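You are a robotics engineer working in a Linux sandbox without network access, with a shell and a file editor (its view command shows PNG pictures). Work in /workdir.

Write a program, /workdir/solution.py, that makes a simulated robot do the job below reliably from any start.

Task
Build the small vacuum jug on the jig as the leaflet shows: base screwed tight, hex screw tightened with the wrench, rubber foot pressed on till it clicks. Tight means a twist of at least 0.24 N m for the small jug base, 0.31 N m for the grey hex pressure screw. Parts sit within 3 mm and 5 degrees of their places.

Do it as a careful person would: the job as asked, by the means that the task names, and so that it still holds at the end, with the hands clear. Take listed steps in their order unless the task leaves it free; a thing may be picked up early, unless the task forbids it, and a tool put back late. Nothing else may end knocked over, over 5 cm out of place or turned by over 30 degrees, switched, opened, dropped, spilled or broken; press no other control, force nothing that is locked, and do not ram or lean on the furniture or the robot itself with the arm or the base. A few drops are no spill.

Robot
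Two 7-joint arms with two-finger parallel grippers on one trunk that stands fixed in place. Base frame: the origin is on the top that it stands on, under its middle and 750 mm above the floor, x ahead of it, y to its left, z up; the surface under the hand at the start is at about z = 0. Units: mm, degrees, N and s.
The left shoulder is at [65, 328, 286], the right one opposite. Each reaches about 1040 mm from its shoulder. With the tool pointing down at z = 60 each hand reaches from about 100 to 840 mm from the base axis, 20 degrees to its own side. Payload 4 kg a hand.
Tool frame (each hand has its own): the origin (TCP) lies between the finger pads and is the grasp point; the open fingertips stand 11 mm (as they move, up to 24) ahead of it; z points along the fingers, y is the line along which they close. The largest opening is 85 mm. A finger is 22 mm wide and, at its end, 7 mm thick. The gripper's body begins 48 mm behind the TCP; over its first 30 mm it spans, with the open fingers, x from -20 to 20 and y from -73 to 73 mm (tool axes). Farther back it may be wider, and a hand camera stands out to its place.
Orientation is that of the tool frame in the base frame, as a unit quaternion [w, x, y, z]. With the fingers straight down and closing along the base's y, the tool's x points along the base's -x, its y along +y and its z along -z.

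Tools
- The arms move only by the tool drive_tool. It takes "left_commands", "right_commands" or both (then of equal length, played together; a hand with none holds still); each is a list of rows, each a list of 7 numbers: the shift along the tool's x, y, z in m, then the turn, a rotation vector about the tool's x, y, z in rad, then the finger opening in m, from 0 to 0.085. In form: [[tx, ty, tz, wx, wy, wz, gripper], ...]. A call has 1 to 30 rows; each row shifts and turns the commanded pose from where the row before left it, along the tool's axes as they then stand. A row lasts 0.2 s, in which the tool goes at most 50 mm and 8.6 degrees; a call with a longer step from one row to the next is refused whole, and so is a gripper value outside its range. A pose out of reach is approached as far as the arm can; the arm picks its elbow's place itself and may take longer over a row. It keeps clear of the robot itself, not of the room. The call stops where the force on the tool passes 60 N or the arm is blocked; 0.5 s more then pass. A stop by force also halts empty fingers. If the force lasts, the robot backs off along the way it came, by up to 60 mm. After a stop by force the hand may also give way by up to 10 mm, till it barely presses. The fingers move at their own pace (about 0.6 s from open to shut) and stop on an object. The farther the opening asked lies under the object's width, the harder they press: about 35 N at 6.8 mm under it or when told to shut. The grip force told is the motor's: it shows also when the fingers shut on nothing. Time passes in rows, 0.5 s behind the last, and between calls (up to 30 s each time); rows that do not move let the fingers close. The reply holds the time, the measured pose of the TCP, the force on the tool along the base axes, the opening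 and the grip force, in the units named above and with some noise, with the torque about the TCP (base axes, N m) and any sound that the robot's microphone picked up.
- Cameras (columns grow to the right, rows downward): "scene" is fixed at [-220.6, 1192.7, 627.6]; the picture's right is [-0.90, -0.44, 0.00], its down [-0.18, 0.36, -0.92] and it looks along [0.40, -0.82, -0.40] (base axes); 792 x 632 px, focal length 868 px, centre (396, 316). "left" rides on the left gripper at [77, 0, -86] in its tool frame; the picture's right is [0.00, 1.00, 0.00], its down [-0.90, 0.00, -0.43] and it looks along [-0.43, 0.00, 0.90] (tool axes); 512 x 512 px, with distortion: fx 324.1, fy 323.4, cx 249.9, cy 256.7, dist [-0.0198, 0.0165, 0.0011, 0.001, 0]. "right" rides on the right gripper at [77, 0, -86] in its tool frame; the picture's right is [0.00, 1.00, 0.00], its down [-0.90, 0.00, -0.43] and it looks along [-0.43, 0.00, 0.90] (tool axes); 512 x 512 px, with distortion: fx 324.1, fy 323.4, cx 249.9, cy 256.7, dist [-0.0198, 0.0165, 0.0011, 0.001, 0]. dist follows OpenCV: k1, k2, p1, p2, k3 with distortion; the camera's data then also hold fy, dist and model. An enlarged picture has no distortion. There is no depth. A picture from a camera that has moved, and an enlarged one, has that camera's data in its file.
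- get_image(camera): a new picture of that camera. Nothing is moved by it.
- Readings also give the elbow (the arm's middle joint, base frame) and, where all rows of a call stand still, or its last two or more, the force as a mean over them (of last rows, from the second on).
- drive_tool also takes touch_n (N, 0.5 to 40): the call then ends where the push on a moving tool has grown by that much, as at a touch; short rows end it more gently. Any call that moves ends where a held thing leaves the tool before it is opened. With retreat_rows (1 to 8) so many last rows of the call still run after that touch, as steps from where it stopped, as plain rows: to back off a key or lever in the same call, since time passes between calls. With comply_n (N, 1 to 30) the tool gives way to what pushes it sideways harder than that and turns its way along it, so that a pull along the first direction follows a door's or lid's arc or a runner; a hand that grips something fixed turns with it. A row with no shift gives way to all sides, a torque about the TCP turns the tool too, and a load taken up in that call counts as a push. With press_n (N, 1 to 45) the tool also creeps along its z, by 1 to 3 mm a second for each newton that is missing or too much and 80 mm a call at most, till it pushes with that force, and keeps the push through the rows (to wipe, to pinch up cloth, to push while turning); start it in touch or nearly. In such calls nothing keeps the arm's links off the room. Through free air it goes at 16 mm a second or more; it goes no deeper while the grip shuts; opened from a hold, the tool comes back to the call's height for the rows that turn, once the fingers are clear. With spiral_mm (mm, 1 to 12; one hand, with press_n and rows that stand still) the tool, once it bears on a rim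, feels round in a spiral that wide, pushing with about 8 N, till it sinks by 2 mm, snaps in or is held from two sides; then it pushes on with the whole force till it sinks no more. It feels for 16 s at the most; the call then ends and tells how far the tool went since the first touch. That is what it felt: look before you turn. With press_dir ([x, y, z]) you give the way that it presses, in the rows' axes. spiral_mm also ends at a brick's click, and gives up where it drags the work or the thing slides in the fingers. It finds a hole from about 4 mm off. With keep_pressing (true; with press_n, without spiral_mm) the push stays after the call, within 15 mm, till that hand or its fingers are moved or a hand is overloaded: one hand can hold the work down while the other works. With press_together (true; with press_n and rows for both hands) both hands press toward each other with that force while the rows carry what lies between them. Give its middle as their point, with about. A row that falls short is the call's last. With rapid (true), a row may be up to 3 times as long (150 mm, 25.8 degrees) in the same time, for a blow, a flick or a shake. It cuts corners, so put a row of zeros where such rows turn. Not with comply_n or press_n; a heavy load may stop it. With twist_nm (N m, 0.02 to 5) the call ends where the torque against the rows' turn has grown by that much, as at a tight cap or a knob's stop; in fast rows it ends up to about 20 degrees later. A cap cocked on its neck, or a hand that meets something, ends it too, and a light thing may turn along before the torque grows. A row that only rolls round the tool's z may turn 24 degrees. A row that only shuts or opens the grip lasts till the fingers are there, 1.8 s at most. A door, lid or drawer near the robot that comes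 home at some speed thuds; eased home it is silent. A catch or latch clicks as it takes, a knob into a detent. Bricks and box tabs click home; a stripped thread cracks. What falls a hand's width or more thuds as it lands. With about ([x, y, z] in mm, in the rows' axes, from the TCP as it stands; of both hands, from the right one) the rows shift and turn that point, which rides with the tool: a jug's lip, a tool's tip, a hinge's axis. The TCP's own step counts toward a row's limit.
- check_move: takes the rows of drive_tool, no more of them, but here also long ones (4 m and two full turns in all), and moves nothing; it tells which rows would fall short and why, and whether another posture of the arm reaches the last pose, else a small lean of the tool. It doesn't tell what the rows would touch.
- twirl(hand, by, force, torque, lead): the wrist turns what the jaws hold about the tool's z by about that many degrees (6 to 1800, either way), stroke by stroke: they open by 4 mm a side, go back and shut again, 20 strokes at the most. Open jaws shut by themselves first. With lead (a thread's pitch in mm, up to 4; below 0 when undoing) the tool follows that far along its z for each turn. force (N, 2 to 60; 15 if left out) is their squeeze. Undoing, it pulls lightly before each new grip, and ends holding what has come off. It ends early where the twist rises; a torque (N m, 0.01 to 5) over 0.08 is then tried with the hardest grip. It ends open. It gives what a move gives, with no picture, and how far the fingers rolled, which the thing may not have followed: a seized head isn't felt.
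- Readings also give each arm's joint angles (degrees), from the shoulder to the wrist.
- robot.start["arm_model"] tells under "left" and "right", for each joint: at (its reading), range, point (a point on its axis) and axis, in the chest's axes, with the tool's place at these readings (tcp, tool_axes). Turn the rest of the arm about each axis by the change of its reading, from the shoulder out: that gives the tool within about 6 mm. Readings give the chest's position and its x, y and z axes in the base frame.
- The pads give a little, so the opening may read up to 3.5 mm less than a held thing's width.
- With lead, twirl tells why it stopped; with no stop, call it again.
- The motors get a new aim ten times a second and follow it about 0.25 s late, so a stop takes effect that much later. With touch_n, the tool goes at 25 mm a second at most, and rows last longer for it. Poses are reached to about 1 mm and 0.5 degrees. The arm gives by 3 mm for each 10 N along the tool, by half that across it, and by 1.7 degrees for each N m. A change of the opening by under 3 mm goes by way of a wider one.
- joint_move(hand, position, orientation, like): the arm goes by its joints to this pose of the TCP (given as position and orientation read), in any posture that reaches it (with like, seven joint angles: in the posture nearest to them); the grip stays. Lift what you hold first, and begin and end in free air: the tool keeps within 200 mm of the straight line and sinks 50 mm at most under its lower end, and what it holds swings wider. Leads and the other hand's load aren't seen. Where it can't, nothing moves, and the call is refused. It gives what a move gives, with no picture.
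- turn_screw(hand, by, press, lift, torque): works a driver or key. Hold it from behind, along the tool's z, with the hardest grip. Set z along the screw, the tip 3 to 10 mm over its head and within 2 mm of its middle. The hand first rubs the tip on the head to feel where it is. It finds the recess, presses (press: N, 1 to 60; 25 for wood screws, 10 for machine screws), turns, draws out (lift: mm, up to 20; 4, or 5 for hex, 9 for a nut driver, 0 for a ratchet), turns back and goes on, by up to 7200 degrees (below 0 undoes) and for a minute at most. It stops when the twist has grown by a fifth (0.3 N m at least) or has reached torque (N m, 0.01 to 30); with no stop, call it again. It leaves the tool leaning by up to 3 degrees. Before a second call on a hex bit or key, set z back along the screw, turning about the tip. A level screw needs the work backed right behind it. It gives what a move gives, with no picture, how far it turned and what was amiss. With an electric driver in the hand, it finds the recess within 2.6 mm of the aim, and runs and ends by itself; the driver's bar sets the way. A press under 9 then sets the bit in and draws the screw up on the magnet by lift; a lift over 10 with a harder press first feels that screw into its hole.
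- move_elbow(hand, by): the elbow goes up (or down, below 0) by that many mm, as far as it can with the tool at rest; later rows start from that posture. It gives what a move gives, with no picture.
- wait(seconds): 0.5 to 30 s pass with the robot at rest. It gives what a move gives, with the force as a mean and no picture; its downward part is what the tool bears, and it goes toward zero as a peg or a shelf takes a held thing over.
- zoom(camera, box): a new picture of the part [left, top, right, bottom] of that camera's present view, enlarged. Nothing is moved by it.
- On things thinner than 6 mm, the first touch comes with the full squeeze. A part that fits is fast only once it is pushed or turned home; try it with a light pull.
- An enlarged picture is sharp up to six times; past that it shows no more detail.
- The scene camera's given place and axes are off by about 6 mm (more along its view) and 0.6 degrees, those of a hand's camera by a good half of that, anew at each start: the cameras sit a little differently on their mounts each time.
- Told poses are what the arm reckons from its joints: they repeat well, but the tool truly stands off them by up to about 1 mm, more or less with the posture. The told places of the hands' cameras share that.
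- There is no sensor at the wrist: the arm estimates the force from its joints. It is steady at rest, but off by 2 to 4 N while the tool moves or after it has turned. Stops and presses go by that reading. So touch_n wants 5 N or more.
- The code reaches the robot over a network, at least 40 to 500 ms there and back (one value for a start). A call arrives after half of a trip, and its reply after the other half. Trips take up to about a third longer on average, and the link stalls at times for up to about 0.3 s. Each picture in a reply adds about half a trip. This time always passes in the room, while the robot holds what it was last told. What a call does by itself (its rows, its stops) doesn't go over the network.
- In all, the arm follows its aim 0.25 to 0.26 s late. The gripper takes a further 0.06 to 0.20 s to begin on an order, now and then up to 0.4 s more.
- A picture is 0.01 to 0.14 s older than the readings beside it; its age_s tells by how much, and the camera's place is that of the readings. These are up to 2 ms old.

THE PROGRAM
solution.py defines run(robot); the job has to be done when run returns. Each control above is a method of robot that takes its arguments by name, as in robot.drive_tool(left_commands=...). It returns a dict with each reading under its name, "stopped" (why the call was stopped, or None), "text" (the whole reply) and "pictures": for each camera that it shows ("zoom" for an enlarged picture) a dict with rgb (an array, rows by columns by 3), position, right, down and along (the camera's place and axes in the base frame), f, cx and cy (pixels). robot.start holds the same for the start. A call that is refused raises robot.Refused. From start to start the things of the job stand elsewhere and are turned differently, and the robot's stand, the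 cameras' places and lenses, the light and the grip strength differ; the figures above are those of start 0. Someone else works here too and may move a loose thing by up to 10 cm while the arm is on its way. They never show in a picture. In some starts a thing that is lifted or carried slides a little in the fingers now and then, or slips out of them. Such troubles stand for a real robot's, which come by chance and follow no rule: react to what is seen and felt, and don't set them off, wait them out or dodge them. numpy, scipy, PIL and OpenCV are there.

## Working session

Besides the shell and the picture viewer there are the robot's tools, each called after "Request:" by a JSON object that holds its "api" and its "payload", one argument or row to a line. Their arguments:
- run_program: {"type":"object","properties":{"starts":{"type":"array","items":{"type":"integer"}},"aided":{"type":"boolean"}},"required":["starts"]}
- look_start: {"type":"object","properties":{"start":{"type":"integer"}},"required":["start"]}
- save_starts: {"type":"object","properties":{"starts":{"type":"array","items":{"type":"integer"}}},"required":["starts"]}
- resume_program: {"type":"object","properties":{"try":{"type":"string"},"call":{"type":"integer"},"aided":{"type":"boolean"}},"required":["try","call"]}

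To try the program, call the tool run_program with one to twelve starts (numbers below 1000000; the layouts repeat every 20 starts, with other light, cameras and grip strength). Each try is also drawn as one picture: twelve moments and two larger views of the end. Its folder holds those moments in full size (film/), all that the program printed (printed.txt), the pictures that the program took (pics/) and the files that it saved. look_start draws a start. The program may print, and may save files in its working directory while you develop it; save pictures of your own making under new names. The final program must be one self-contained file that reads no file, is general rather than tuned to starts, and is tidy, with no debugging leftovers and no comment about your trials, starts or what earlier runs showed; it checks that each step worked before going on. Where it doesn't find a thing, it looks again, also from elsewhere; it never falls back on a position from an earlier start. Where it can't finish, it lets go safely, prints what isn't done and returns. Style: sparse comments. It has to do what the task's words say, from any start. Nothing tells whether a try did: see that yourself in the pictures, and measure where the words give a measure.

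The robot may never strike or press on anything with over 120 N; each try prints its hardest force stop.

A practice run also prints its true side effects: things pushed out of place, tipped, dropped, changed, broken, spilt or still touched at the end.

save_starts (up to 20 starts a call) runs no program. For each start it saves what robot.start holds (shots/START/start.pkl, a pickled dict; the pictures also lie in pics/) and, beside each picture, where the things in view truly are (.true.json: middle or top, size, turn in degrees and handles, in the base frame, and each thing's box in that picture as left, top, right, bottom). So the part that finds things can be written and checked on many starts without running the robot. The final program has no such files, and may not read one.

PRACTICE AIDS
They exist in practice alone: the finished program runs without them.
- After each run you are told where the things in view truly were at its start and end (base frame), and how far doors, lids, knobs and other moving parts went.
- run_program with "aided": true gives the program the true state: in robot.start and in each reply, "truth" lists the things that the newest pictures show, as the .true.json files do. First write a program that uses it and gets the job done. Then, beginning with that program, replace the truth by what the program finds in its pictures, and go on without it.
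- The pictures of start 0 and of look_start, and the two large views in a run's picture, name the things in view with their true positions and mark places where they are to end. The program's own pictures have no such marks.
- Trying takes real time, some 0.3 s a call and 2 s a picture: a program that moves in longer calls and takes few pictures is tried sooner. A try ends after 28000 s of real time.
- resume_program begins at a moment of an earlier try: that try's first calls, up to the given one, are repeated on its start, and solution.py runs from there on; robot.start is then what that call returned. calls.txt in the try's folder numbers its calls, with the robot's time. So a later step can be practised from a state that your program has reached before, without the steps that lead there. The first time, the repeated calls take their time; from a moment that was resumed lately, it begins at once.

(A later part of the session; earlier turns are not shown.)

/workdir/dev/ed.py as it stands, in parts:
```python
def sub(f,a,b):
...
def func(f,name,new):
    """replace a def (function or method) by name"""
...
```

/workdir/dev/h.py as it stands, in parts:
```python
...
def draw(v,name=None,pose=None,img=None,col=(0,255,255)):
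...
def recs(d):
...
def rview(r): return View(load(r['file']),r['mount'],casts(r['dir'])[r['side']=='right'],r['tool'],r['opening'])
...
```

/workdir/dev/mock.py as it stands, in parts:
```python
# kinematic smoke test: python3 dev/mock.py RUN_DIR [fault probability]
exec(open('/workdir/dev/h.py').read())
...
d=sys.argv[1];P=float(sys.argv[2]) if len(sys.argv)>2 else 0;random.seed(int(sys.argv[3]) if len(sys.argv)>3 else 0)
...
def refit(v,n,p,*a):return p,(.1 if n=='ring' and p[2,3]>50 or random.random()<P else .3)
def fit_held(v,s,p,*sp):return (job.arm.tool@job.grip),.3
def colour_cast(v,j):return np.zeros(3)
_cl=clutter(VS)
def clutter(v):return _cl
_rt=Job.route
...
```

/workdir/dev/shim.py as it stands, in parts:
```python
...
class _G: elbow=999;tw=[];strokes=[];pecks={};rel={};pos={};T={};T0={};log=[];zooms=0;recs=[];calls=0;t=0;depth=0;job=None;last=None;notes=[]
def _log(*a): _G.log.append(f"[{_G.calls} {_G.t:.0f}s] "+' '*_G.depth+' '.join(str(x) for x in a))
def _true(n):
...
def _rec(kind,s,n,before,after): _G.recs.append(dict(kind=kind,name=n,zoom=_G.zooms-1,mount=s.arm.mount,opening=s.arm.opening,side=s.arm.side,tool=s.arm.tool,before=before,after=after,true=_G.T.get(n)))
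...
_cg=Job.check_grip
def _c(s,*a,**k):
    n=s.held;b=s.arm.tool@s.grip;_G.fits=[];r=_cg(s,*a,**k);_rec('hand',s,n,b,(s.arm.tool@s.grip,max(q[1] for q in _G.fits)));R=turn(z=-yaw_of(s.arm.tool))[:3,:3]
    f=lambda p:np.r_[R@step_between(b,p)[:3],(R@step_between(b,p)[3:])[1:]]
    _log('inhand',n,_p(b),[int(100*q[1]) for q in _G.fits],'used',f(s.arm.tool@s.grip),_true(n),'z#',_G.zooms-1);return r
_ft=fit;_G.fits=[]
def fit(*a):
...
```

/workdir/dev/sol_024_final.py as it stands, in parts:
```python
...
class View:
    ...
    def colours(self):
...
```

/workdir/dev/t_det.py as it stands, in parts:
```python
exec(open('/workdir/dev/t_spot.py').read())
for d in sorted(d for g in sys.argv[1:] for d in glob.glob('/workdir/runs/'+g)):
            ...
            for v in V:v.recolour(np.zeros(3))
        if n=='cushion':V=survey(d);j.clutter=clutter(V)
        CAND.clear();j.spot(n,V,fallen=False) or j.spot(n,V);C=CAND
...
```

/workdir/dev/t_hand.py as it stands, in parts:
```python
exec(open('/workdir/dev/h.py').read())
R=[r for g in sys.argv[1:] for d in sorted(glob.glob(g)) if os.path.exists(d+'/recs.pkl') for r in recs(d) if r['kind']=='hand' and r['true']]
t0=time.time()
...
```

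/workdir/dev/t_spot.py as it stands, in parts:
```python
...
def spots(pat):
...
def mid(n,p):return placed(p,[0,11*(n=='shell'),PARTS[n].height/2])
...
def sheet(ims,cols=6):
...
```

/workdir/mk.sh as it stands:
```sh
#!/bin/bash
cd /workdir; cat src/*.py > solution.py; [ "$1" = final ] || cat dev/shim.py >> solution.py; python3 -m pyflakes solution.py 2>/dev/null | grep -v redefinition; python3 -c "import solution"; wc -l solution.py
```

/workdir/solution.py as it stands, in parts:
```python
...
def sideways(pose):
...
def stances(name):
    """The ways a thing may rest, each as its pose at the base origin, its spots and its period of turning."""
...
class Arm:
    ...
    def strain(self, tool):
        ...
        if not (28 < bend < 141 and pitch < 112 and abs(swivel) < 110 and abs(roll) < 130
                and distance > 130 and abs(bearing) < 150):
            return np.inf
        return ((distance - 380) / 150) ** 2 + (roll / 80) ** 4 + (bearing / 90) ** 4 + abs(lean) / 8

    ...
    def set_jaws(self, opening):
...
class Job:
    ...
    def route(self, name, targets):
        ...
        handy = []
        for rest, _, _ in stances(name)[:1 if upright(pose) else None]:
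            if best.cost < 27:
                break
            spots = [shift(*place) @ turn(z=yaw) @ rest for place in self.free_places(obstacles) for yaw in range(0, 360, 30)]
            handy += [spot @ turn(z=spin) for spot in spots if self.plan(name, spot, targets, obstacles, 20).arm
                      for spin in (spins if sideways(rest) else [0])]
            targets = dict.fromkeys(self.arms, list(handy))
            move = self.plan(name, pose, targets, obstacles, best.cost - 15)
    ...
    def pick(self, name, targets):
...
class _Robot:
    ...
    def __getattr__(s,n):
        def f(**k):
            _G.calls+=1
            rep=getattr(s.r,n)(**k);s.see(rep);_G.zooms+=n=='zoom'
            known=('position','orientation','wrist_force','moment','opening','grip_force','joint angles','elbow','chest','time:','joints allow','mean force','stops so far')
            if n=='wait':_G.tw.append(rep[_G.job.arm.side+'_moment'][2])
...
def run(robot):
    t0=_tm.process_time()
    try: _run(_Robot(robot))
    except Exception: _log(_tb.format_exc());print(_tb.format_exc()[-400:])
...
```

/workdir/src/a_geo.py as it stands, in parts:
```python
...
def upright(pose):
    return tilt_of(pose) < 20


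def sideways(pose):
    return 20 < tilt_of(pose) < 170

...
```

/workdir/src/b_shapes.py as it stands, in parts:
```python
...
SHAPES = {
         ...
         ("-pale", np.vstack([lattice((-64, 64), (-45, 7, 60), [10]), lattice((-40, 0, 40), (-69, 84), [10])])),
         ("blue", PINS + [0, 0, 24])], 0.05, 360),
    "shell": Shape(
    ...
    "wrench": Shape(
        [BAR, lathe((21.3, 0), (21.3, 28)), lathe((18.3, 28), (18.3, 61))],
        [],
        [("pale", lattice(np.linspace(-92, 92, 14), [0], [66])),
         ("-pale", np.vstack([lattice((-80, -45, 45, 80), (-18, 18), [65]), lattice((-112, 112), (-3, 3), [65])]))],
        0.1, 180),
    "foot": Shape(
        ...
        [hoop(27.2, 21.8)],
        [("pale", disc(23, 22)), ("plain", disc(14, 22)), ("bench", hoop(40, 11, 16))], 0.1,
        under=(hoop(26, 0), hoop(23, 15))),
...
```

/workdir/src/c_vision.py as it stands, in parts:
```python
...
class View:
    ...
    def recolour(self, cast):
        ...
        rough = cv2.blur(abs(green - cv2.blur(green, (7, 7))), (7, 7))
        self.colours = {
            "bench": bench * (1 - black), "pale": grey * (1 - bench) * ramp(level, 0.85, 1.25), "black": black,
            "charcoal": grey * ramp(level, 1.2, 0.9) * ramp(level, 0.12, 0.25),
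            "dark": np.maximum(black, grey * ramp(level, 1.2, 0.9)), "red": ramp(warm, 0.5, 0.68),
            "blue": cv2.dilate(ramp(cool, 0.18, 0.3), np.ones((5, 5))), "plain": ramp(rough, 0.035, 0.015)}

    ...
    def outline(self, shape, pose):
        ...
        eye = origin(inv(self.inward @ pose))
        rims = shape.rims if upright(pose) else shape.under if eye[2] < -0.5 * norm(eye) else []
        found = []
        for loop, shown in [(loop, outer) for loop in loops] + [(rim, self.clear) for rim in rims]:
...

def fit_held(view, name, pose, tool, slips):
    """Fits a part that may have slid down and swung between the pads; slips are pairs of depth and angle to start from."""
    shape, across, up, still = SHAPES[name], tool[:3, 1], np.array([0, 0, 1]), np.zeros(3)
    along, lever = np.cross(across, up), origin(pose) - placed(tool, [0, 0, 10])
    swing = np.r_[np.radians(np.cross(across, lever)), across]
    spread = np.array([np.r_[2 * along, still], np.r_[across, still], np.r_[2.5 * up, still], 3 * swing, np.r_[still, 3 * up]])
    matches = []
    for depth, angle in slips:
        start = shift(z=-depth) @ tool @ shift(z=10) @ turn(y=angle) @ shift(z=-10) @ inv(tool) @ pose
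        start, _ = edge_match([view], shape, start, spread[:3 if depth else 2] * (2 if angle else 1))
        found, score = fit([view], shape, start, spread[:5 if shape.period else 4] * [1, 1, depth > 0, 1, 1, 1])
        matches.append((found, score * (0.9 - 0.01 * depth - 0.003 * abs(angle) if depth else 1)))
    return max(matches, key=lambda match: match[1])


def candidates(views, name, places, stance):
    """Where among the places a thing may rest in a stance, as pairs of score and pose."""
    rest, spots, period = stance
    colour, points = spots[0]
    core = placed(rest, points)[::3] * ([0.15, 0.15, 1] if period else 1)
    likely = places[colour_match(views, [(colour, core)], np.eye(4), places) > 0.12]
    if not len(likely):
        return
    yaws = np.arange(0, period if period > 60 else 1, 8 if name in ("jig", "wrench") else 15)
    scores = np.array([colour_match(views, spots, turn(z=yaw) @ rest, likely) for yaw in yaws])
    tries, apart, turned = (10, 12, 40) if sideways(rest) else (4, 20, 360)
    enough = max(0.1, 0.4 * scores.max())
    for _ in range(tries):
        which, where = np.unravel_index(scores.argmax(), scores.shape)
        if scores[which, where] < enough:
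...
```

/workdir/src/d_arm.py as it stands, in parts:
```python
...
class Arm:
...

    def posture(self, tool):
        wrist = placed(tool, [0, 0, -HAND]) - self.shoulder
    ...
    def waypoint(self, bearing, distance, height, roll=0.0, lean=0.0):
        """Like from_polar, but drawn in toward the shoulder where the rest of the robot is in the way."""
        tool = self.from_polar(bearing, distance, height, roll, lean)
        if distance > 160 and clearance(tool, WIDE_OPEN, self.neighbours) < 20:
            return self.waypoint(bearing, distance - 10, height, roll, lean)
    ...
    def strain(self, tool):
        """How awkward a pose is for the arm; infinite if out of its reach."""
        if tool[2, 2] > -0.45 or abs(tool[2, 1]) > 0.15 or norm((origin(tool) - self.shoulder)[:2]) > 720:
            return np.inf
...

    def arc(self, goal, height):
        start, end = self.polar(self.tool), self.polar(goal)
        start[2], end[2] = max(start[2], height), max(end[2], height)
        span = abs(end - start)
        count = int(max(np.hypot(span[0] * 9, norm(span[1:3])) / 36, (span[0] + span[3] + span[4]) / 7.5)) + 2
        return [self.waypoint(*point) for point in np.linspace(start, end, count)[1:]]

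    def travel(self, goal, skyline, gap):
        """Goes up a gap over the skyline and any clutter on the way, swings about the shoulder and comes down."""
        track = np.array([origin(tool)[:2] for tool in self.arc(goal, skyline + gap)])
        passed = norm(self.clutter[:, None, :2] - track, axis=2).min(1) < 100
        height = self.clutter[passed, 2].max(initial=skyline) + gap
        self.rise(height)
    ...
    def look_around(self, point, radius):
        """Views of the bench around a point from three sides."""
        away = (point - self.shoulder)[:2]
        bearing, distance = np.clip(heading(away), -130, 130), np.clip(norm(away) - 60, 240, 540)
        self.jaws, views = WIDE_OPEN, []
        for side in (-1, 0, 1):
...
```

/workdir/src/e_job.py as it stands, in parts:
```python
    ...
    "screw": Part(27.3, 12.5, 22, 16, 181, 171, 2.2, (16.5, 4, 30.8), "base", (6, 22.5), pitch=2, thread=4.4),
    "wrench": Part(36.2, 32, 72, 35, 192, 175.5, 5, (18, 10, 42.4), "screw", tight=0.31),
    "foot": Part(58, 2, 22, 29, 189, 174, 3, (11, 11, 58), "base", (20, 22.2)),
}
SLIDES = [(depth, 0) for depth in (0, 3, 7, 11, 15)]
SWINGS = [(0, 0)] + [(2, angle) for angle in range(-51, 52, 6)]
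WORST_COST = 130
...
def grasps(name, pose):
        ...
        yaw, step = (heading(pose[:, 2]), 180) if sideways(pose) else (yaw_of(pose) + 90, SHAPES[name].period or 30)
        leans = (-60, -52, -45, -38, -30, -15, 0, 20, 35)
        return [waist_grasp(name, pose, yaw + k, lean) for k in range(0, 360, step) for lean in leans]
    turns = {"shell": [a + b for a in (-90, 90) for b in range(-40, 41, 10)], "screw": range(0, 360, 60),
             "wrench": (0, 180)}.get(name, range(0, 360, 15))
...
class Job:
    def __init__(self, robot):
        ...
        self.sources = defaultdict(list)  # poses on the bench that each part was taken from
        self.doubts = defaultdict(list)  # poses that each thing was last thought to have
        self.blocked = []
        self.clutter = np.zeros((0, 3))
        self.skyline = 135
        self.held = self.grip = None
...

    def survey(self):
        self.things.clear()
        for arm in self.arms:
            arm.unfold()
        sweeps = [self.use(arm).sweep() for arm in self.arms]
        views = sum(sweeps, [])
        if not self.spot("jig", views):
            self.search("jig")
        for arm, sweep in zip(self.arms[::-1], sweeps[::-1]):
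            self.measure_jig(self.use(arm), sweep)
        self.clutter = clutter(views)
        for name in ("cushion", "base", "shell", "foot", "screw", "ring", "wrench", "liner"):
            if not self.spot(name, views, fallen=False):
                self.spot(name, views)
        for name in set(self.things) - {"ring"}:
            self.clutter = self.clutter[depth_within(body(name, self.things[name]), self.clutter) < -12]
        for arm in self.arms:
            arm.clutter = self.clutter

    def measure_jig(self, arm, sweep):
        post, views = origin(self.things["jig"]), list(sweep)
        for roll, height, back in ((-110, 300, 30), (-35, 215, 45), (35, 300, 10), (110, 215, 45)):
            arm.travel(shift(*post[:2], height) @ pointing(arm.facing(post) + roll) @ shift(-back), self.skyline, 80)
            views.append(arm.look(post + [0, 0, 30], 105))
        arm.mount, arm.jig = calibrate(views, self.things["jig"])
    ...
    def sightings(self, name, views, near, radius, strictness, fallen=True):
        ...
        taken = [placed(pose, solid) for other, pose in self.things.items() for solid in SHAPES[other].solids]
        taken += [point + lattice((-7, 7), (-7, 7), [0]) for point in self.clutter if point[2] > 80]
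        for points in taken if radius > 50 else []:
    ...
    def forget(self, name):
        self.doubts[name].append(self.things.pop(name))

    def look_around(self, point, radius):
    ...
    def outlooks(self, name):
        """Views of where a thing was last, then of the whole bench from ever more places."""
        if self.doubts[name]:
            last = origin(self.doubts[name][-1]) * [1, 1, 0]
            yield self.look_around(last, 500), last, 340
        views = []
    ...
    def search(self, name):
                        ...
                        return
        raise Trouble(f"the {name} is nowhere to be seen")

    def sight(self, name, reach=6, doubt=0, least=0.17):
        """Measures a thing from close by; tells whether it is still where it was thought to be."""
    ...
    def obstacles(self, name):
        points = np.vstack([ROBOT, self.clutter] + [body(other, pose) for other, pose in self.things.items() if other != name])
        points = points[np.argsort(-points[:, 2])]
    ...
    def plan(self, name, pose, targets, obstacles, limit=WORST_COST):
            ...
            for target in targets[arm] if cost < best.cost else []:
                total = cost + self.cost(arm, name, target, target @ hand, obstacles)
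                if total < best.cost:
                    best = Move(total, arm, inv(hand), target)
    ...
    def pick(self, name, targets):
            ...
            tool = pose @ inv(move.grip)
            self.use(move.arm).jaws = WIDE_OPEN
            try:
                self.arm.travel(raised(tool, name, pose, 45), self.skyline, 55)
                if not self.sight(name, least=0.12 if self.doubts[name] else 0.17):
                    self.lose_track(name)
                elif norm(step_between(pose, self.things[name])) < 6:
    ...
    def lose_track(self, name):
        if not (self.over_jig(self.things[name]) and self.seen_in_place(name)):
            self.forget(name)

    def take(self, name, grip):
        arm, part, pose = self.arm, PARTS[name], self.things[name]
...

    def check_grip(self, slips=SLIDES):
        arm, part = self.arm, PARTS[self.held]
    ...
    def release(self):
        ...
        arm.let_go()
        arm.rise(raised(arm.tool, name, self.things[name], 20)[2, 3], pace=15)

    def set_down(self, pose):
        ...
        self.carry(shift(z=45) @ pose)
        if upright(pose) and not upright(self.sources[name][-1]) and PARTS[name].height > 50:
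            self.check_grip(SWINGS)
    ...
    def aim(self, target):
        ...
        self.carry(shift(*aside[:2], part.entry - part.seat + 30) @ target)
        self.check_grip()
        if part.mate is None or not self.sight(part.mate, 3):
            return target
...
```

View /workdir/v/a.png

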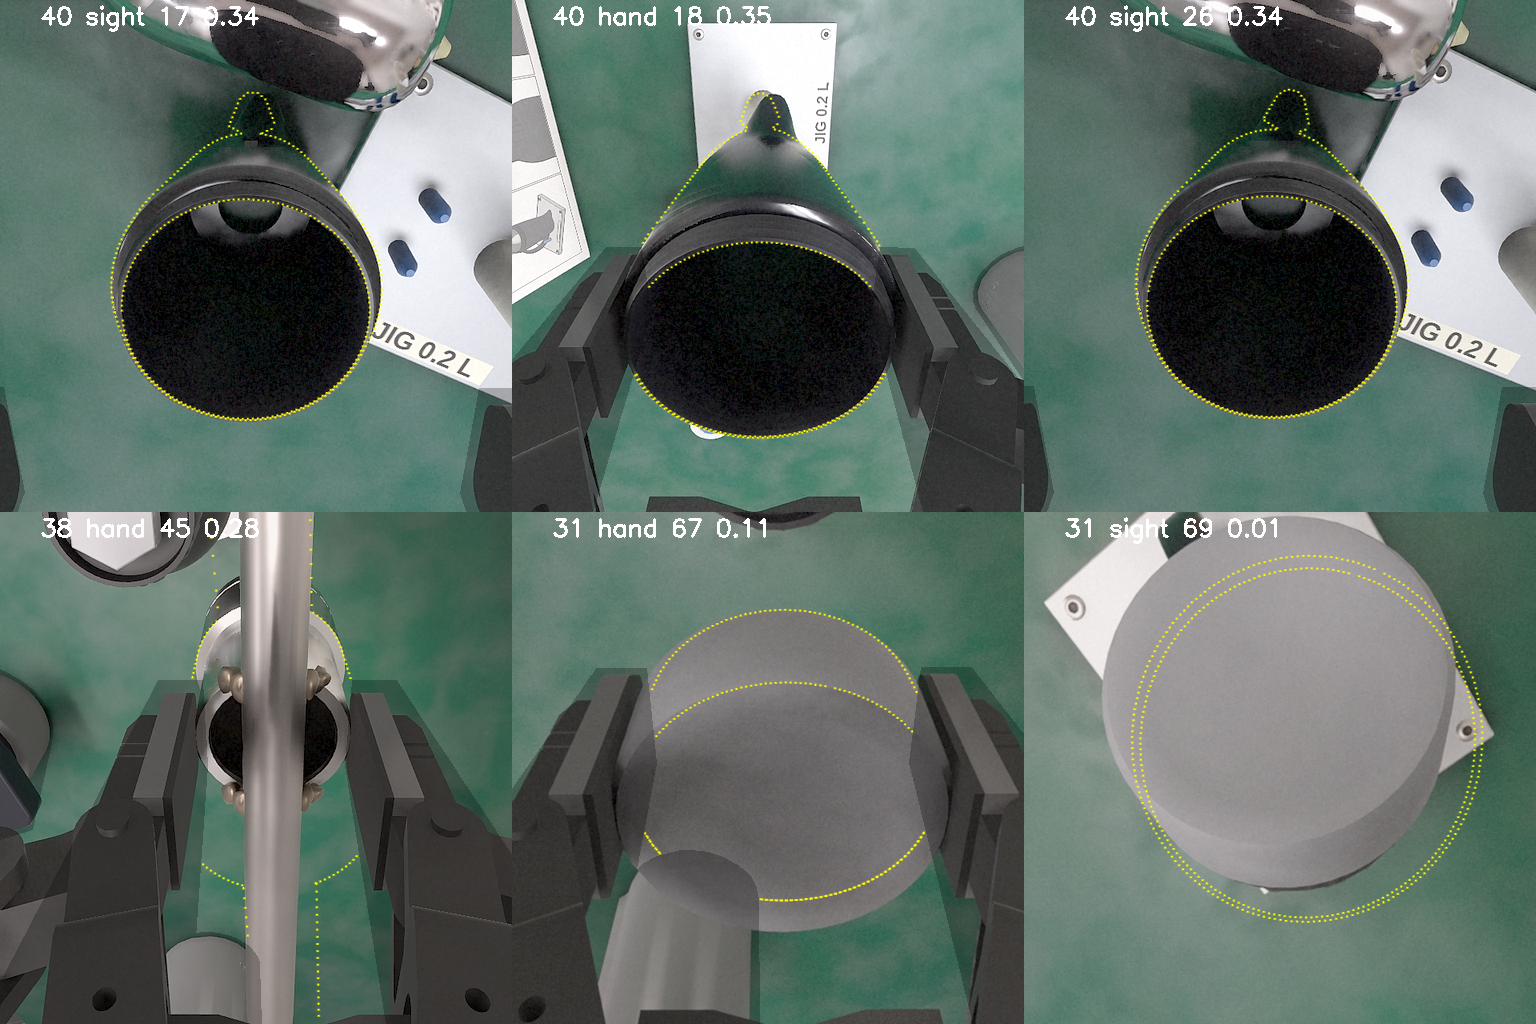

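```bash
cd /workdir
cat > /tmp/p.py <<'E'
exec(open('/workdir/dev/t_spot.py').read())
R=[r for d in sorted(glob.glob('/workdir/runs/02[126]*')) if os.path.exists(d+'/recs.pkl') and '57' not in d for r in recs(d) if r['name']=='wrench' and r['kind']=='hand' and r['true'] and r['true']['tilt']<3 and abs(r['after'][0][2,3]+36-r['true']['centre'][2])<2]
print(len(R))
V=[rview(r) for r in R]
for z in (58,59,60,61,62,63,64):
    print(z,[int(100*np.mean([edge_match([v],Shape([],[hoop(rr,z)],[]),r['after'][0],np.diag([.7,.7,0,0,0,0])[:2])[1] for v,r in zip(V,R)])) for rr in (14,14.5,15,15.5,16,17.5,18,18.5)])
E
timeout 500 python3 /tmp/p.py
```

```text
13
58 [4, 1, 2, 5, 9, 10, 10, 9]
59 [6, 9, 9, 8, 11, 9, 6, 2]
60 [11, 18, 17, 13, 11, 1, 6, 9]
61 [14, 21, 21, 14, 9, 10, 10, 9]
62 [17, 23, 19, 10, 5, 10, 9, 5]
63 [13, 17, 10, 8, 14, 7, 3, 3]
64 [5, 4, 7, 12, 15, 3, 3, 4]
```

```bash
cd /workdir && cat > /tmp/e.py <<'E'
exec(open('/workdir/dev/ed.py').read())
sub('G','return tilt_of(pose) < 20\n','return tilt_of(pose) < 8\n')
sub('G','return 20 < tilt_of(pose) < 170','return 8 <= tilt_of(pose) < 170')
sub('S','("blue", PINS + [0, 0, 24])','("pin", PINS + [0, 0, 24])')
sub('S','''lathe((18.3, 28), (18.3, 61))],
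        [],''','''lathe((18.3, 28), (18.3, 61))],
        [hoop(14.6, 61.7)],''')
sub('V','''        self.colours = {
''','''        tinted = ramp(cool, 0.18, 0.3)
        speck = ramp(cv2.morphologyEx(green, cv2.MORPH_BLACKHAT, np.ones((9, 9))), 0.25, 0.5)
        self.colours = {
''')
sub('V','''            "blue": cv2.dilate(ramp(cool, 0.18, 0.3), np.ones((5, 5))), "plain": ramp(rough, 0.035, 0.015)}''',
'''            "blue": tinted, "pin": cv2.dilate(np.maximum(tinted, speck), np.ones((5, 5))),
            "plain": ramp(rough, 0.035, 0.015)}''')
sub('V','''        rims = shape.rims if upright(pose) else shape.under if eye[2] < -0.5 * norm(eye) else []
''','''        rims = [] if abs(eye[2]) < 0.5 * norm(eye) else shape.rims if eye[2] > 0 else shape.under
''')
func('V','fit_held','''
def fit_held(view, name, pose, tool, slips):
    """Fits a part that may have slid and swung between the pads; slips are pairs of depth and angle to start from."""
    shape, across, up, still = SHAPES[name], tool[:3, 1], np.array([0, 0, 1]), np.zeros(3)
    along, lever = np.cross(across, up), origin(pose) - placed(tool, [0, 0, 10])
    swing = np.r_[np.radians(np.cross(across, lever)), across]
    spread = np.array([np.r_[2 * along, still], np.r_[across, still], np.r_[2.5 * up, still], 3 * swing, np.r_[still, 3 * up]])
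    matches = []
    for depth, angle in slips:
        start = shift(z=-depth) @ tool @ shift(z=10) @ turn(y=angle) @ shift(z=-10) @ inv(tool) @ pose
        start, _ = edge_match([view], shape, start, spread[:3 if depth else 2] * (2 if angle else 1))
        if shape.period:
            start, _ = edge_match([view], shape, start, spread[4:] * shape.period / 60)
        found, score = fit([view], shape, start, spread[:5 if shape.period else 4] * [1, 1, depth != 0, 1, 1, 1])
        matches.append((found, score * (max(0.9 - 0.01 * abs(depth), 0.8) - 0.003 * abs(angle) if depth else 1)))
    return max(matches, key=lambda match: match[1])


def fit_askew(views, name, seat):
    """Fits a part that has caught over its seat, however it is tilted and turned."""
    shape = SHAPES[name]
    middle = shift(z=shape.solids[0][:, 2].mean())
    spread = np.diag([12, 12, 12, 12, 12, 0])[:5]
    tilts = [turn(*tilt) for tilt in lattice(*[range(-45, 46, 15)] * 2) if norm(tilt) < 50]
    matches = [edge_match(views, shape, seat @ middle @ shift(z=9) @ tilt @ inv(middle), spread[:3]) for tilt in tilts]
    matches = [fit(views, shape, pose, spread * 0.7) for pose, _ in sorted(matches, key=lambda match: -match[1])[:4]]
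    pose, score = max(matches, key=lambda match: match[1])
    return pose, score * colour_match(views, shape.spots[:1], pose, np.zeros((1, 3)))[0]
''')
func('V','clutter','''
def surroundings(views):
    """Points as high as whatever covers the bench may be, and a fence of points where the unknown room begins."""
    cells = lattice(BENCH_X[::3], BENCH_Y[::3], [0])
    seen, bare = np.zeros((2, len(cells)), bool)
    for view in views:
        shown = view.shows(cells)
        seen |= shown
        bare |= shown & (view.sample(view.colours["bench"], view.project(cells)[:, None])[:, 0] > 0.9)
    covered = (~bare).reshape(len(BENCH_X[::3]), -1).astype(np.uint8)
    cells[:, 2] = np.minimum(24 * cv2.distanceTransform(covered, cv2.DIST_L2, 5).ravel() - 12, 270)
    low, high = np.quantile(cells[bare, :2], [0.002, 0.998], axis=0)
    on_bench = ((cells[:, :2] > low) & (cells[:, :2] < high)).all(1)
    fence = [lattice([high[0]], BENCH_Y[::8], [900]), lattice(BENCH_X[::8], (low[1] - 200, high[1] + 200), [900])]
    return cells[seen & ~bare & on_bench], np.vstack(fence)
''')
sub('A','''        self.clutter = np.zeros((0, 3))
''','''        self.clutter = self.fence = np.zeros((0, 3))
''')
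sub('A','''where the rest of the robot is in the way."""''','''where the robot or the room is in the way."""''')
sub('A','clearance(tool, WIDE_OPEN, self.neighbours) < 20','clearance(tool, WIDE_OPEN, np.vstack([self.neighbours, self.fence])) < 20')
sub('A','''    def posture(self''','''    def span(self, point):
        return norm((point - self.shoulder)[:2])

    def posture(self''')
sub('A','tool[2, 2] > -0.45 or abs(tool[2, 1]) > 0.15 or norm((origin(tool) - self.shoulder)[:2]) > 720','tool[2, 2] > -0.15 or abs(tool[2, 1]) > 0.15 or self.span(origin(tool)) > 720')
func('A','arc','''
    def arc(self, goal, height):
        """A swing about the shoulder that bulges past the straight line no more than it must."""
        start, end = self.polar(self.tool), self.polar(goal)
        start[2], end[2] = max(start[2], height), max(end[2], height)
        way = abs(end - start)
        count = int(max(np.hypot(way[0] * 9, norm(way[1:3])) / 36, (way[0] + way[3] + way[4]) / 7.5)) + 2
        points, chord = np.linspace(start, end, count)[1:], np.linspace(origin(self.tool), origin(goal), count)[1:]
        bulge = [self.span(origin(self.from_polar(*point))) - self.span(straight) for point, straight in zip(points, chord)]
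        points[:, 1] -= np.maximum(np.minimum(bulge, points[:, 1] - 280), 0)
        return [self.waypoint(*point) for point in points[:-1]] + [self.from_polar(*end)]
''')
sub('A','''        away = (point - self.shoulder)[:2]
        bearing, distance = np.clip(heading(away), -130, 130), np.clip(norm(away) - 60, 240, 540)
''','''        bearing, distance = np.clip(heading(point - self.shoulder), -130, 130), np.clip(self.span(point) - 60, 240, 540)
''')
sub('J','(18, 10, 42.4), "screw"','(43.5, 8, 36.2), "screw"')
sub('J','''SLIDES = [(depth, 0) for depth in (0, 3, 7, 11, 15)]
''','')
sub('J','''        leans = (-60, -52, -45, -38, -30, -15, 0, 20, 35)
        return [waist_grasp(name, pose, yaw + k, lean) for k in range(0, 360, step) for lean in leans]
''','''        leans = (-60, -50, -45, -38, -30, -16, 0, 16, 25, 35)
        tools = [waist_grasp(name, pose, yaw + k, lean) for k in range(0, 360, step) for lean in leans]
        # Only a finger that is nearly square to the wrench fits between its socket and its bar.
        return [tool for tool in tools if name != "wrench" or abs(tool[:, 2] @ pose[:, 2]) < 0.22]
''')
sub('J','''        self.doubts = defaultdict(list)  # poses that each thing was last thought to have
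        self.blocked = []
        self.clutter = np.zeros((0, 3))
''','''        self.doubts = defaultdict(list)  # poses at which each part could not be taken
        self.last_seen = {}
        self.blocked = []
        self.clutter = np.zeros((0, 3))
''')
func('J','survey','''
    def survey(self):
        self.things.clear()
        for arm in self.arms:
            arm.unfold()
        sweeps = [self.use(arm).sweep() for arm in self.arms]
        views = sum(sweeps, [])
        self.map_bench(views)
        if not self.spot("jig", views):
            self.search("jig")
        for arm, sweep in zip(self.arms[::-1], sweeps[::-1]):
            self.measure_jig(self.use(arm), sweep)
        for name in ("cushion", "base", "shell", "foot", "screw", "ring", "wrench", "liner"):
            if not self.spot(name, views, fallen=False):
                self.spot(name, views)
        self.map_bench(views)

    def map_bench(self, views):
        self.clutter, fence = surroundings(views)
        for name in set(self.things) - {"ring"}:
            self.clutter = self.clutter[depth_within(body(name, self.things[name]), self.clutter) < -12]
        for arm in self.arms:
            arm.clutter, arm.fence = self.clutter, fence
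''')
sub('J','for point in self.clutter if point[2] > 80]','for point in self.clutter if point[2] > 80 and name in PARTS]')
sub('J','''        self.doubts[name].append(self.things.pop(name))
''','''        self.last_seen[name] = self.things.pop(name)
''')
sub('J','''        if self.doubts[name]:
            last = origin(self.doubts[name][-1]) * [1, 1, 0]
''','''        if name in self.last_seen:
            last = origin(self.last_seen[name]) * [1, 1, 0]
''')
sub('J','''                        return
        raise Trouble(f"the {name} is nowhere to be seen")
''','''                        return
            if count == 1 and self.sources[name] and self.seen_askew(name):
                return
        raise Trouble(f"the {name} is nowhere to be seen")

    def seen_askew(self, name):
        part = PARTS[name]
        seat = shift(*origin(self.things["jig"])[:2], part.seat) @ turn(z=yaw_of(self.last_seen[name]))
        pose, score = fit_askew(self.look_around(placed(seat, [0, 0, part.height]), part.radius + 35), name, seat)
        if score > 0.15:
            self.things[name] = pose
        return name in self.things

    def enough(self, name):
        """The score that a close view needs; less for a part that has been searched for and found anew."""
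        return 0.12 if name in self.last_seen else 0.17
''')
sub('J','points = np.vstack([ROBOT, self.clutter] + [body(other, pose) for other, pose in self.things.items() if other != name])',
 '''others = [body(other, pose) for other, pose in self.things.items() if other != name]
        points = np.vstack([ROBOT, self.clutter, self.arm.fence, *others])''')
sub('J','''                total = cost + self.cost(arm, name, target, target @ hand, obstacles)
''','''                total = cost + self.cost(arm, name, target, target @ hand, obstacles) + norm(origin(target - pose)) / 200
''')
sub('J','''            self.use(move.arm).jaws = WIDE_OPEN
            try:
''','''            self.use(move.arm).jaws = WIDE_OPEN
            if abs(self.arm.joints[2]) > 35:
                self.arm.park()
            try:
''')
sub('J','least=0.12 if self.doubts[name] else 0.17','least=self.enough(name)')
sub('J','''and self.seen_in_place(name)):
            self.forget(name)
''','''and self.seen_in_place(name)):
            self.doubts[name].append(self.things[name])
            self.forget(name)
''')
func('J','check_grip','''
    def check_grip(self, slips):
        arm, name, part = self.arm, self.held, PARTS[self.held]
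        pose = arm.tool @ self.grip
        view = arm.look(placed(pose, [0, 0, 0.65 * part.height]), max(part.radius + 20, 0.45 * part.height))
        pose, score = fit_held(view, name, pose, arm.tool, slips)
        if score < self.enough(name):
            raise Trouble(f"the {name} has shifted in the fingers")
        self.grip = inv(arm.tool) @ pose
''')
sub('J','''        self.check_grip()
''','''        self.check_grip([(depth, 0) for depth in (0, -4, -8, -12, *np.arange(3, part.height - part.hold, 4))])
''')
sub('J','''        arm.rise(raised(arm.tool, name, self.things[name], 20)[2, 3], pace=15)
''','''        arm.drive([arm.tool @ shift(z=-40)], pace=15)
        arm.rise(raised(arm.tool, name, self.things[name], 20)[2, 3], pace=15)
''')
sub('J','and PARTS[name].height > 50:','and PARTS[name].height >= 75:')
# dev tools
sub('dev/mock.py','''_cl=clutter(VS)
def clutter(v):return _cl''','''_cl=surroundings(VS)
def surroundings(v):return _cl
def fit_askew(v,n,s):return s,0''')
sub('dev/t_det.py','j.clutter=clutter(V)','j.clutter=surroundings(V)[0]')
sub('dev/t_hand.py','SLIDES','[(depth, 0) for depth in (0, -4, -8, -12, *np.arange(3, PARTS[n].height - PARTS[n].hold, 4))]')
sub('H','''_G.fits=[];r=_cg(s,*a,**k);_rec(''','''_G.fits=[]
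    try: r=_cg(s,*a,**k)
    except Trouble: _rec('hand',s,n,b,(b,0));_log('inhand FAIL',n,[int(100*q[1]) for q in _G.fits],_true(n),'z#',_G.zooms-1);raise
    _rec(''')
E
python3 /tmp/e.py; ./mk.sh; (timeout 550 python3 dev/t_hand.py 'runs/021*' 'runs/022*' 'runs/026*' > /tmp/o1 2>&1 & timeout 550 python3 dev/t_det.py '026*' '022*' 021_start20 > /tmp/o2 2>&1; wait); awk '/^    /{ if ($0 ~ /xxx/) next} {print}' /tmp/o1 | python3 -c "
import sys,re
for l in sys.stdin:
    if l.startswith('    '):
        w=[float(x) for x in re.findall(r'-?[\d.]+',l)]
        if abs(w[4])<2 and abs(w[2])<2.5 and abs(w[3])<3.3 and (abs(w[5]-w[6])<3 or w[6]>2): continue
    print(l,end='')"; cat /tmp/o2
```

```text
1398 solution.py
shell 19 score 0.3 0.36 rms before [1.35 0.51] after [1.88 0.44] tilt 0.4
ring 17 score 0.24 0.44 rms before [0.94 1.65] after [0.99 1.4 ] tilt 2.6
     [ 0.33  1.07 -2.9   1.47 -2.9   0.16  4.   38.  ]
     [ 0.44  0.36 -3.7   0.42 -0.66  0.34  0.   31.  ]
     [ 0.4   1.63 -3.    1.59 -3.    2.48  3.   38.  ]
liner 19 score 0.19 0.29 rms before [1.34 3.3 ] after [1.17 4.78] tilt 40.7
     [ 0.27  0.84  3.41 -0.19 -0.86  0.35  0.   31.  ]
     [ 0.28  0.34 -0.39 -0.39 -2.12  0.51  0.   39.  ]
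     [  0.19  -0.21 -13.84   1.38 -20.49   2.81 180.    40.  ]
cushion 17 score 0.35 0.43 rms before [1.08 0.28] after [1.14 0.56] tilt 0.3
base 17 score 0.32 0.38 rms before [1.06 0.33] after [1.75 0.58] tilt 0.3
     [ 0.41 -2.52 -0.1  -3.53 -0.1   0.16  0.   26.  ]
screw 16 score 0.28 0.39 rms before [1.11 0.85] after [1.76 0.46] tilt 1.2
     [ 0.31 -1.04  3.22  0.04 -0.91  1.95  3.   25.  ]
     [ 0.31 -0.66  0.11 -3.59  0.11  0.26  0.   31.  ]
wrench 19 score 0.16 0.31 rms before [5.1  9.01] after [5.89 2.66] tilt 10.7
     [ 0.32 -0.96 26.5   0.48  0.54  0.92  0.   38.  ]
     [ 0.3   1.41 26.07  0.98  0.2   0.8   0.   38.  ]
     [  0.23 -21.3   10.29 -25.34  10.64   3.2   49.    38.  ]
     [ 0.16  3.83  4.2   1.89  4.18  1.95 10.   38.  ]
     [ 0.29 -1.46  5.9  -0.46 -0.75  0.76  0.   40.  ]
foot 14 score 0.36 0.42 rms before [1.16 2.81] after [1.67 0.49] tilt 0.4
     [  0.38  -0.22 -10.3   -1.43  -0.46   1.18   1.    31.  ]
67.9114146232605
021/20 |jig 32/4|cus 31/0|bas 27/2|she 13/1|foo 44/0|scr 49/10|rin 24/7|wre 20/8|lin 14/5 t90 d211 16s
022/26 |jig 40/2|cus 36/0|bas 26/2|she 17/0|foo 36/0|scr 46/10|rin 21/7|wre 18/6|lin 16/3 t0 d19 11s
022/27 |jig 43/4|cus 36/0|bas 26/2|she 15/1|foo 42/0|scr 47/11|rin 21/5|wre 19/7|lin 13/1 t0 d18 11s
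022/28 |jig 41/5|cus 36/0|bas 25/3|she 25/0|foo 39/0|scr 47/12|rin 21/6|wre 23/7|lin 13/4 t0 d12 12s
022/30 |jig 40/4|cus 35/0|bas 25/2|she 16/0|foo 42/0|scr 44/12|rin 22/6|wre 15/7|lin 14/2 t0 d16 14s
022/31 |jig 39/2|cus 32/0|bas 31/2|she 13/1|foo 33/0|scr 45/11|rin 22/7|wre 23/9|lin 13/2 t0 d18 14s
022/32 |jig 43/1|cus 36/0|bas 29/2|she 18/1|foo 44/0|scr 47/12|rin 22/6|wre 20/7|lin 18/2 t0 d19 15s
022/38 |jig 34/3|cus 38/0|bas 22/2|she 18/1|foo 42/0|scr 41/10|rin 19/6|wre 21/8|lin 17/3 t0 d182 13s
022/39 |jig 42/2|cus 35/0|bas 28/2|she 20/1|foo 36/0|scr 49/10|rin 20/5|wre 17/6|lin 14/3 t0 d20 13s
026/31 |jig 37/1|cus 32/0|bas 30/2|she 13/0|foo 32/0|scr 44/10|rin 22/7|wre 23/12|lin 12/1 t0 d899 11s
026/38 |jig 34/3|cus 38/0|bas 22/1|she 18/1|foo 42/0|scr 41/9|rin 21/5|wre 20/4|lin 17/2 t0 d23 14s
026/40 |jig 34/2|cus 32/1|bas 25/3|she 14/1|foo 42/0|scr 48/10|rin 25/8|wre 16/8|lin 13/6 t90 d15 17s
026/42 |jig 41/1|cus 32/0|bas 26/2|she 12/1|foo 41/0|scr 48/9|rin 21/6|wre 19/5|lin 19/3 t0 d19 13s
026/44 |jig 38/5|cus 36/0|bas 21/2|she 18/1|foo 35/2|scr 45/10|rin 22/6|wre 12/2|lin 17/3 t0 d113 16s
026/57 |jig 18/3|cus 15/5 !!!|bas 23/1|she  8/0 !!!|foo 35/0|scr 33/9 !!!|rin  6/4 !!!|wre  8/7 !!!|lin 13/2 t0 d124 !!! 31s
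```

```bash
cd /workdir && cat > /tmp/p.py <<'E'
exec(open('/workdir/dev/t_spot.py').read())
R={r['zoom']:r for r in recs('/workdir/runs/026_start31')}
V=[rview(R[z]) for z in (69,70,71)];t=time.time()
p,s=fit_askew(V,'foot',shift(325.3,-58.7,174));print(s,mid('foot',p),tilt_of(p),time.time()-t)
ims=[draw(v,'foot',p) for v in V]
# absent part: views of the previous part in place
prev={'liner':'shell','cushion':'liner','base':'cushion','screw':'base','foot':'screw','wrench':'screw','ring':'shell'}
for n,m in prev.items():
    r=[r for r in R.values() if r['name']==m and r['kind']=='sight' and r['before'][2,3]>9 and norm(origin(r['before'])[:2]-[325,-59])<9][0]
    p,s=fit_askew([rview(r)],n,shift(325.3,-58.7,PARTS[n].seat));print(n,round(s,2),tilt_of(p))
sheet(ims,3)
E
(timeout 500 python3 /tmp/p.py > /tmp/o1 2>&1;  timeout 400 python3 dev/t_spot2.py '026*' close foot,cushion,base,screw >> /tmp/o1 2>&1) & timeout 560 python3 dev/t_spot2.py '025*' close foot,cushion,base,screw,ring > /tmp/o2 2>&1; wait; cat /tmp/o1 /tmp/o2 | cut -c1-300
```

```text
0.3071933932668672 [327.65 -50.67 184.55] 31.442649021420177 1.8963291645050049
liner 0.04 15.705266406352848
cushion 0.01 21.273680977699232
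base 0.01 40.02564820044619
screw 0.01 47.890415969740395
foot 0.03 28.296004421956365
wrench 0.01 11.620580630179075
ring 0.01 8.014322498938755
cushion 31/8 28/9
time 1 1
false foot 2 2 7 2 2 5 5 3 6 4 3 3 4 2 5 3
025/3#157 close ring t 80 [369. 285.  28.] | 3:t0d18 1:t0d27 1:t0d28 1:t0d31 | true []
foot 28/7 25/6 15/6 17/7 28/5 29/5
time 1 2 0 2 2 2 2 1 1 0 2 1 1 1 2 1 0 1 1 1 2 2 1 0
screw 21/14 20/9 23/16 11/8 39/10 43/10
ring 34/1 0/3 35/0 17/1
base 16/3 10/3 18/4 24/3
cushion 38/11 39/12 28/7 29/6
false base 0
false screw 2 5 5 4 5
false ring 3 3
```

```bash
cd /workdir && cat > /tmp/e.py <<'E'
exec(open('/workdir/dev/ed.py').read())
sub('S','("bench", hoop(40, 11, 16))], 0.1,','("bench", hoop(40, 11, 16))], 0.14,')
sub('S','        0.1, 180),','        0.09, 180),')
E
python3 /tmp/e.py; (for s in 1 2; do timeout 250 python3 dev/mock.py runs/026_start40 0 $s "dict(wrench=$s,liner=1,foot=$s)"; done > /tmp/o1 2>&1 & for s in 1 2; do timeout 250 python3 dev/mock.py runs/026_start38 0 $s "dict(wrench=$s,shell=$s,base=1)"; done > /tmp/o2 2>&1; wait); cat /tmp/o1 /tmp/o2
```

```text
cal [ 1.56  0.94  5.36  0.04  0.07 -0.06]
  route liner 90> 90 3 left [ -9. 303.  39. -15.   0.] [ 59. 314.  39. -59.   0.] 76s
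  route liner 90> 0 14 left [ 75. 279.  39. -75. -16.] [  1. 334. 103. -61.  74.] 70s
  route wrench 95> 95 2 right [ 31. 427.  34. -21.   0.] [ 62. 303.  34.  28.   0.] 9s
  route wrench 95> 0 18 right [ 69. 384.  34.  21.  16.] [  17.  439.   46. -107.  -79.] 3s
  route foot 90> 0 16 left [-80. 559.  34.  61. -50.] [-40. 415.  24.  70.  40.] 57s
The jug is built.
315 calls 222 s
cal [ 1.56  0.94  5.36  0.04  0.07 -0.06]
  route liner 90> 0 18 left [ 15. 444.  37.  42.  35.] [  8. 314. 106. 112. -55.] 81s
  route wrench 150> 95 15 left [-71. 619.  35. 109. -50.] [-65. 435.  34.  35.   5.] 7s
  route wrench 95> 0 17 right [ 76. 334.  34.  74.  16.] [ 18. 275.  46. -78. -79.] 3s
  route foot 180> 90 15 right [-18. 436.  24. -47.  35.] [  42.  331.   34. -102.  -55.] 90s
  route foot 90> 0 15 right [-20. 505.  36. -40.  35.] [  41.  330.   23. -101.  -55.] 58s
The jug is built.
333 calls 246 s
cal [0.26 2.34 1.78 0.15 0.16 0.02]
  route shell 83> 0 19 right [ 77. 598.  42. -95. -16.] [  8. 422. 100.  44.  67.] 11s
  route base 102> 0 21 right [ 84. 515.  37.   8.  25.] [  19.  380.   72. -109.  -77.] 93s
  route wrench 95> 0 17 left [-57. 608.  34.  -2.  16.] [-26. 355.  46. -94. -79.] 4s
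The jug is built.
351 calls 117 s
cal [0.26 2.34 1.78 0.15 0.16 0.02]
  route shell 83> 0 13 right [ 60. 486.  42.  25. -16.] [  9. 413. 100. -31.  67.] 12s
  route base 102> 102 2 right [ 76. 362.  40. -46.   0.] [ 57. 272.  40. -27.   0.] 81s
  route base 102> 0 16 left [-47. 462.  36.  77.  35.] [-36. 331.  73. -84. -67.] 100s
  route wrench 150> 95 40 left [-81. 576.  35. 111. -50.] [-64. 462.  34.  34.   5.] 11s
  route wrench 95> 0 19 right [ 72. 320.  34.  78.  16.] [ -1. 319.  46. 121. -79.] 4s
The jug is built.
361 calls 216 s
```

```bash
cd /workdir && cat > /tmp/e.py <<'E'
exec(open('/workdir/dev/ed.py').read())
sub('A','''and distance > 130 and abs(bearing) < 150):''','''and distance > 130 and abs(bearing) < 150 and lean < 63):''')
sub('A','''(bearing / 90) ** 4 + abs(lean) / 8''','''(bearing / 90) ** 4 + abs(lean) / 9 + (lean / 55) ** 4''')
sub('J','''            handy += [spot @ turn(z=spin) for spot in spots if self.plan(name, spot, targets, obstacles, 20).arm
                      for spin in (spins if sideways(rest) else [0])]
''','''            handy += [spot @ turn(z=spin) for spot in spots if not period or self.plan(name, spot, targets, obstacles, 23).arm
                      for spin in (spins if sideways(rest) else [0])]
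''')
sub('J','for rest, _, _ in stances(name)','for rest, _, period in stances(name)')
sub('J','if best.cost < 27:','if best.cost < 30:')
sub('H','''            _G.calls+=1
''','''            _G.calls+=1
            if _tm.process_time()-_G.t0>700: raise RuntimeError('cpu')
''')
sub('H','    t0=_tm.process_time()\n','    t0=_G.t0=_tm.process_time()\n')
E
python3 /tmp/e.py; cat > dev/e_drop2.py <<'E'

def _run(robot):
    job=Job(robot);job.survey();rng=np.random.default_rng(int(job.arms[0].mount[0]*1e6)%9999)
    for n in DROPS:
        _G.notes=[];_log('=====',n)
        try:
            seats={a:job.seats(n,a) for a in job.arms} if 'screw' in job.things or n!='wrench' else dict.fromkeys(job.arms,[job.things[n]])
            job.pick(n,seats);home=job.sources[n][0]
            arm=job.arm;arm.rise(arm.tool[2,3]+rng.uniform(90,170))
            arm.drive([arm.tool@turn(y=rng.uniform(-4,4) if n in('liner',) else rng.choice([-1,1])*rng.uniform(8,25),x=rng.choice([-15,15]) if n=='wrench' else 0)])
            arm.load_width=None;arm.set_jaws(85);arm.rise(arm.tool[2,3]+80);job.free_hand()
            def step():
                job.pick(n,seats);job.arm.rise(230);job.check_grip([(0,0),(4,0),(8,0)]);job.set_down(job.sources[n][-1]);job.sight(n)
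            try: step()
            except Trouble as e: print(' again',e);job.free_hand();step()
            t=_G.T[n]
            print(n,'OK' if t['tilt']%180<3 else 'BAD',[x.replace(' '+n,'') for x in _G.notes if not x.startswith(('slide','moved '+n))])
        except (Trouble,robot.Refused) as e:
            print(n,'X',e,_true(n));job.free_hand()
    _G.notes=[]
E
./mk.sh; cat dev/e_drop2.py >> solution.py; echo "DROPS=('wrench','shell','wrench','base','screw')" >> solution.py
```

```text
1399 solution.py
```

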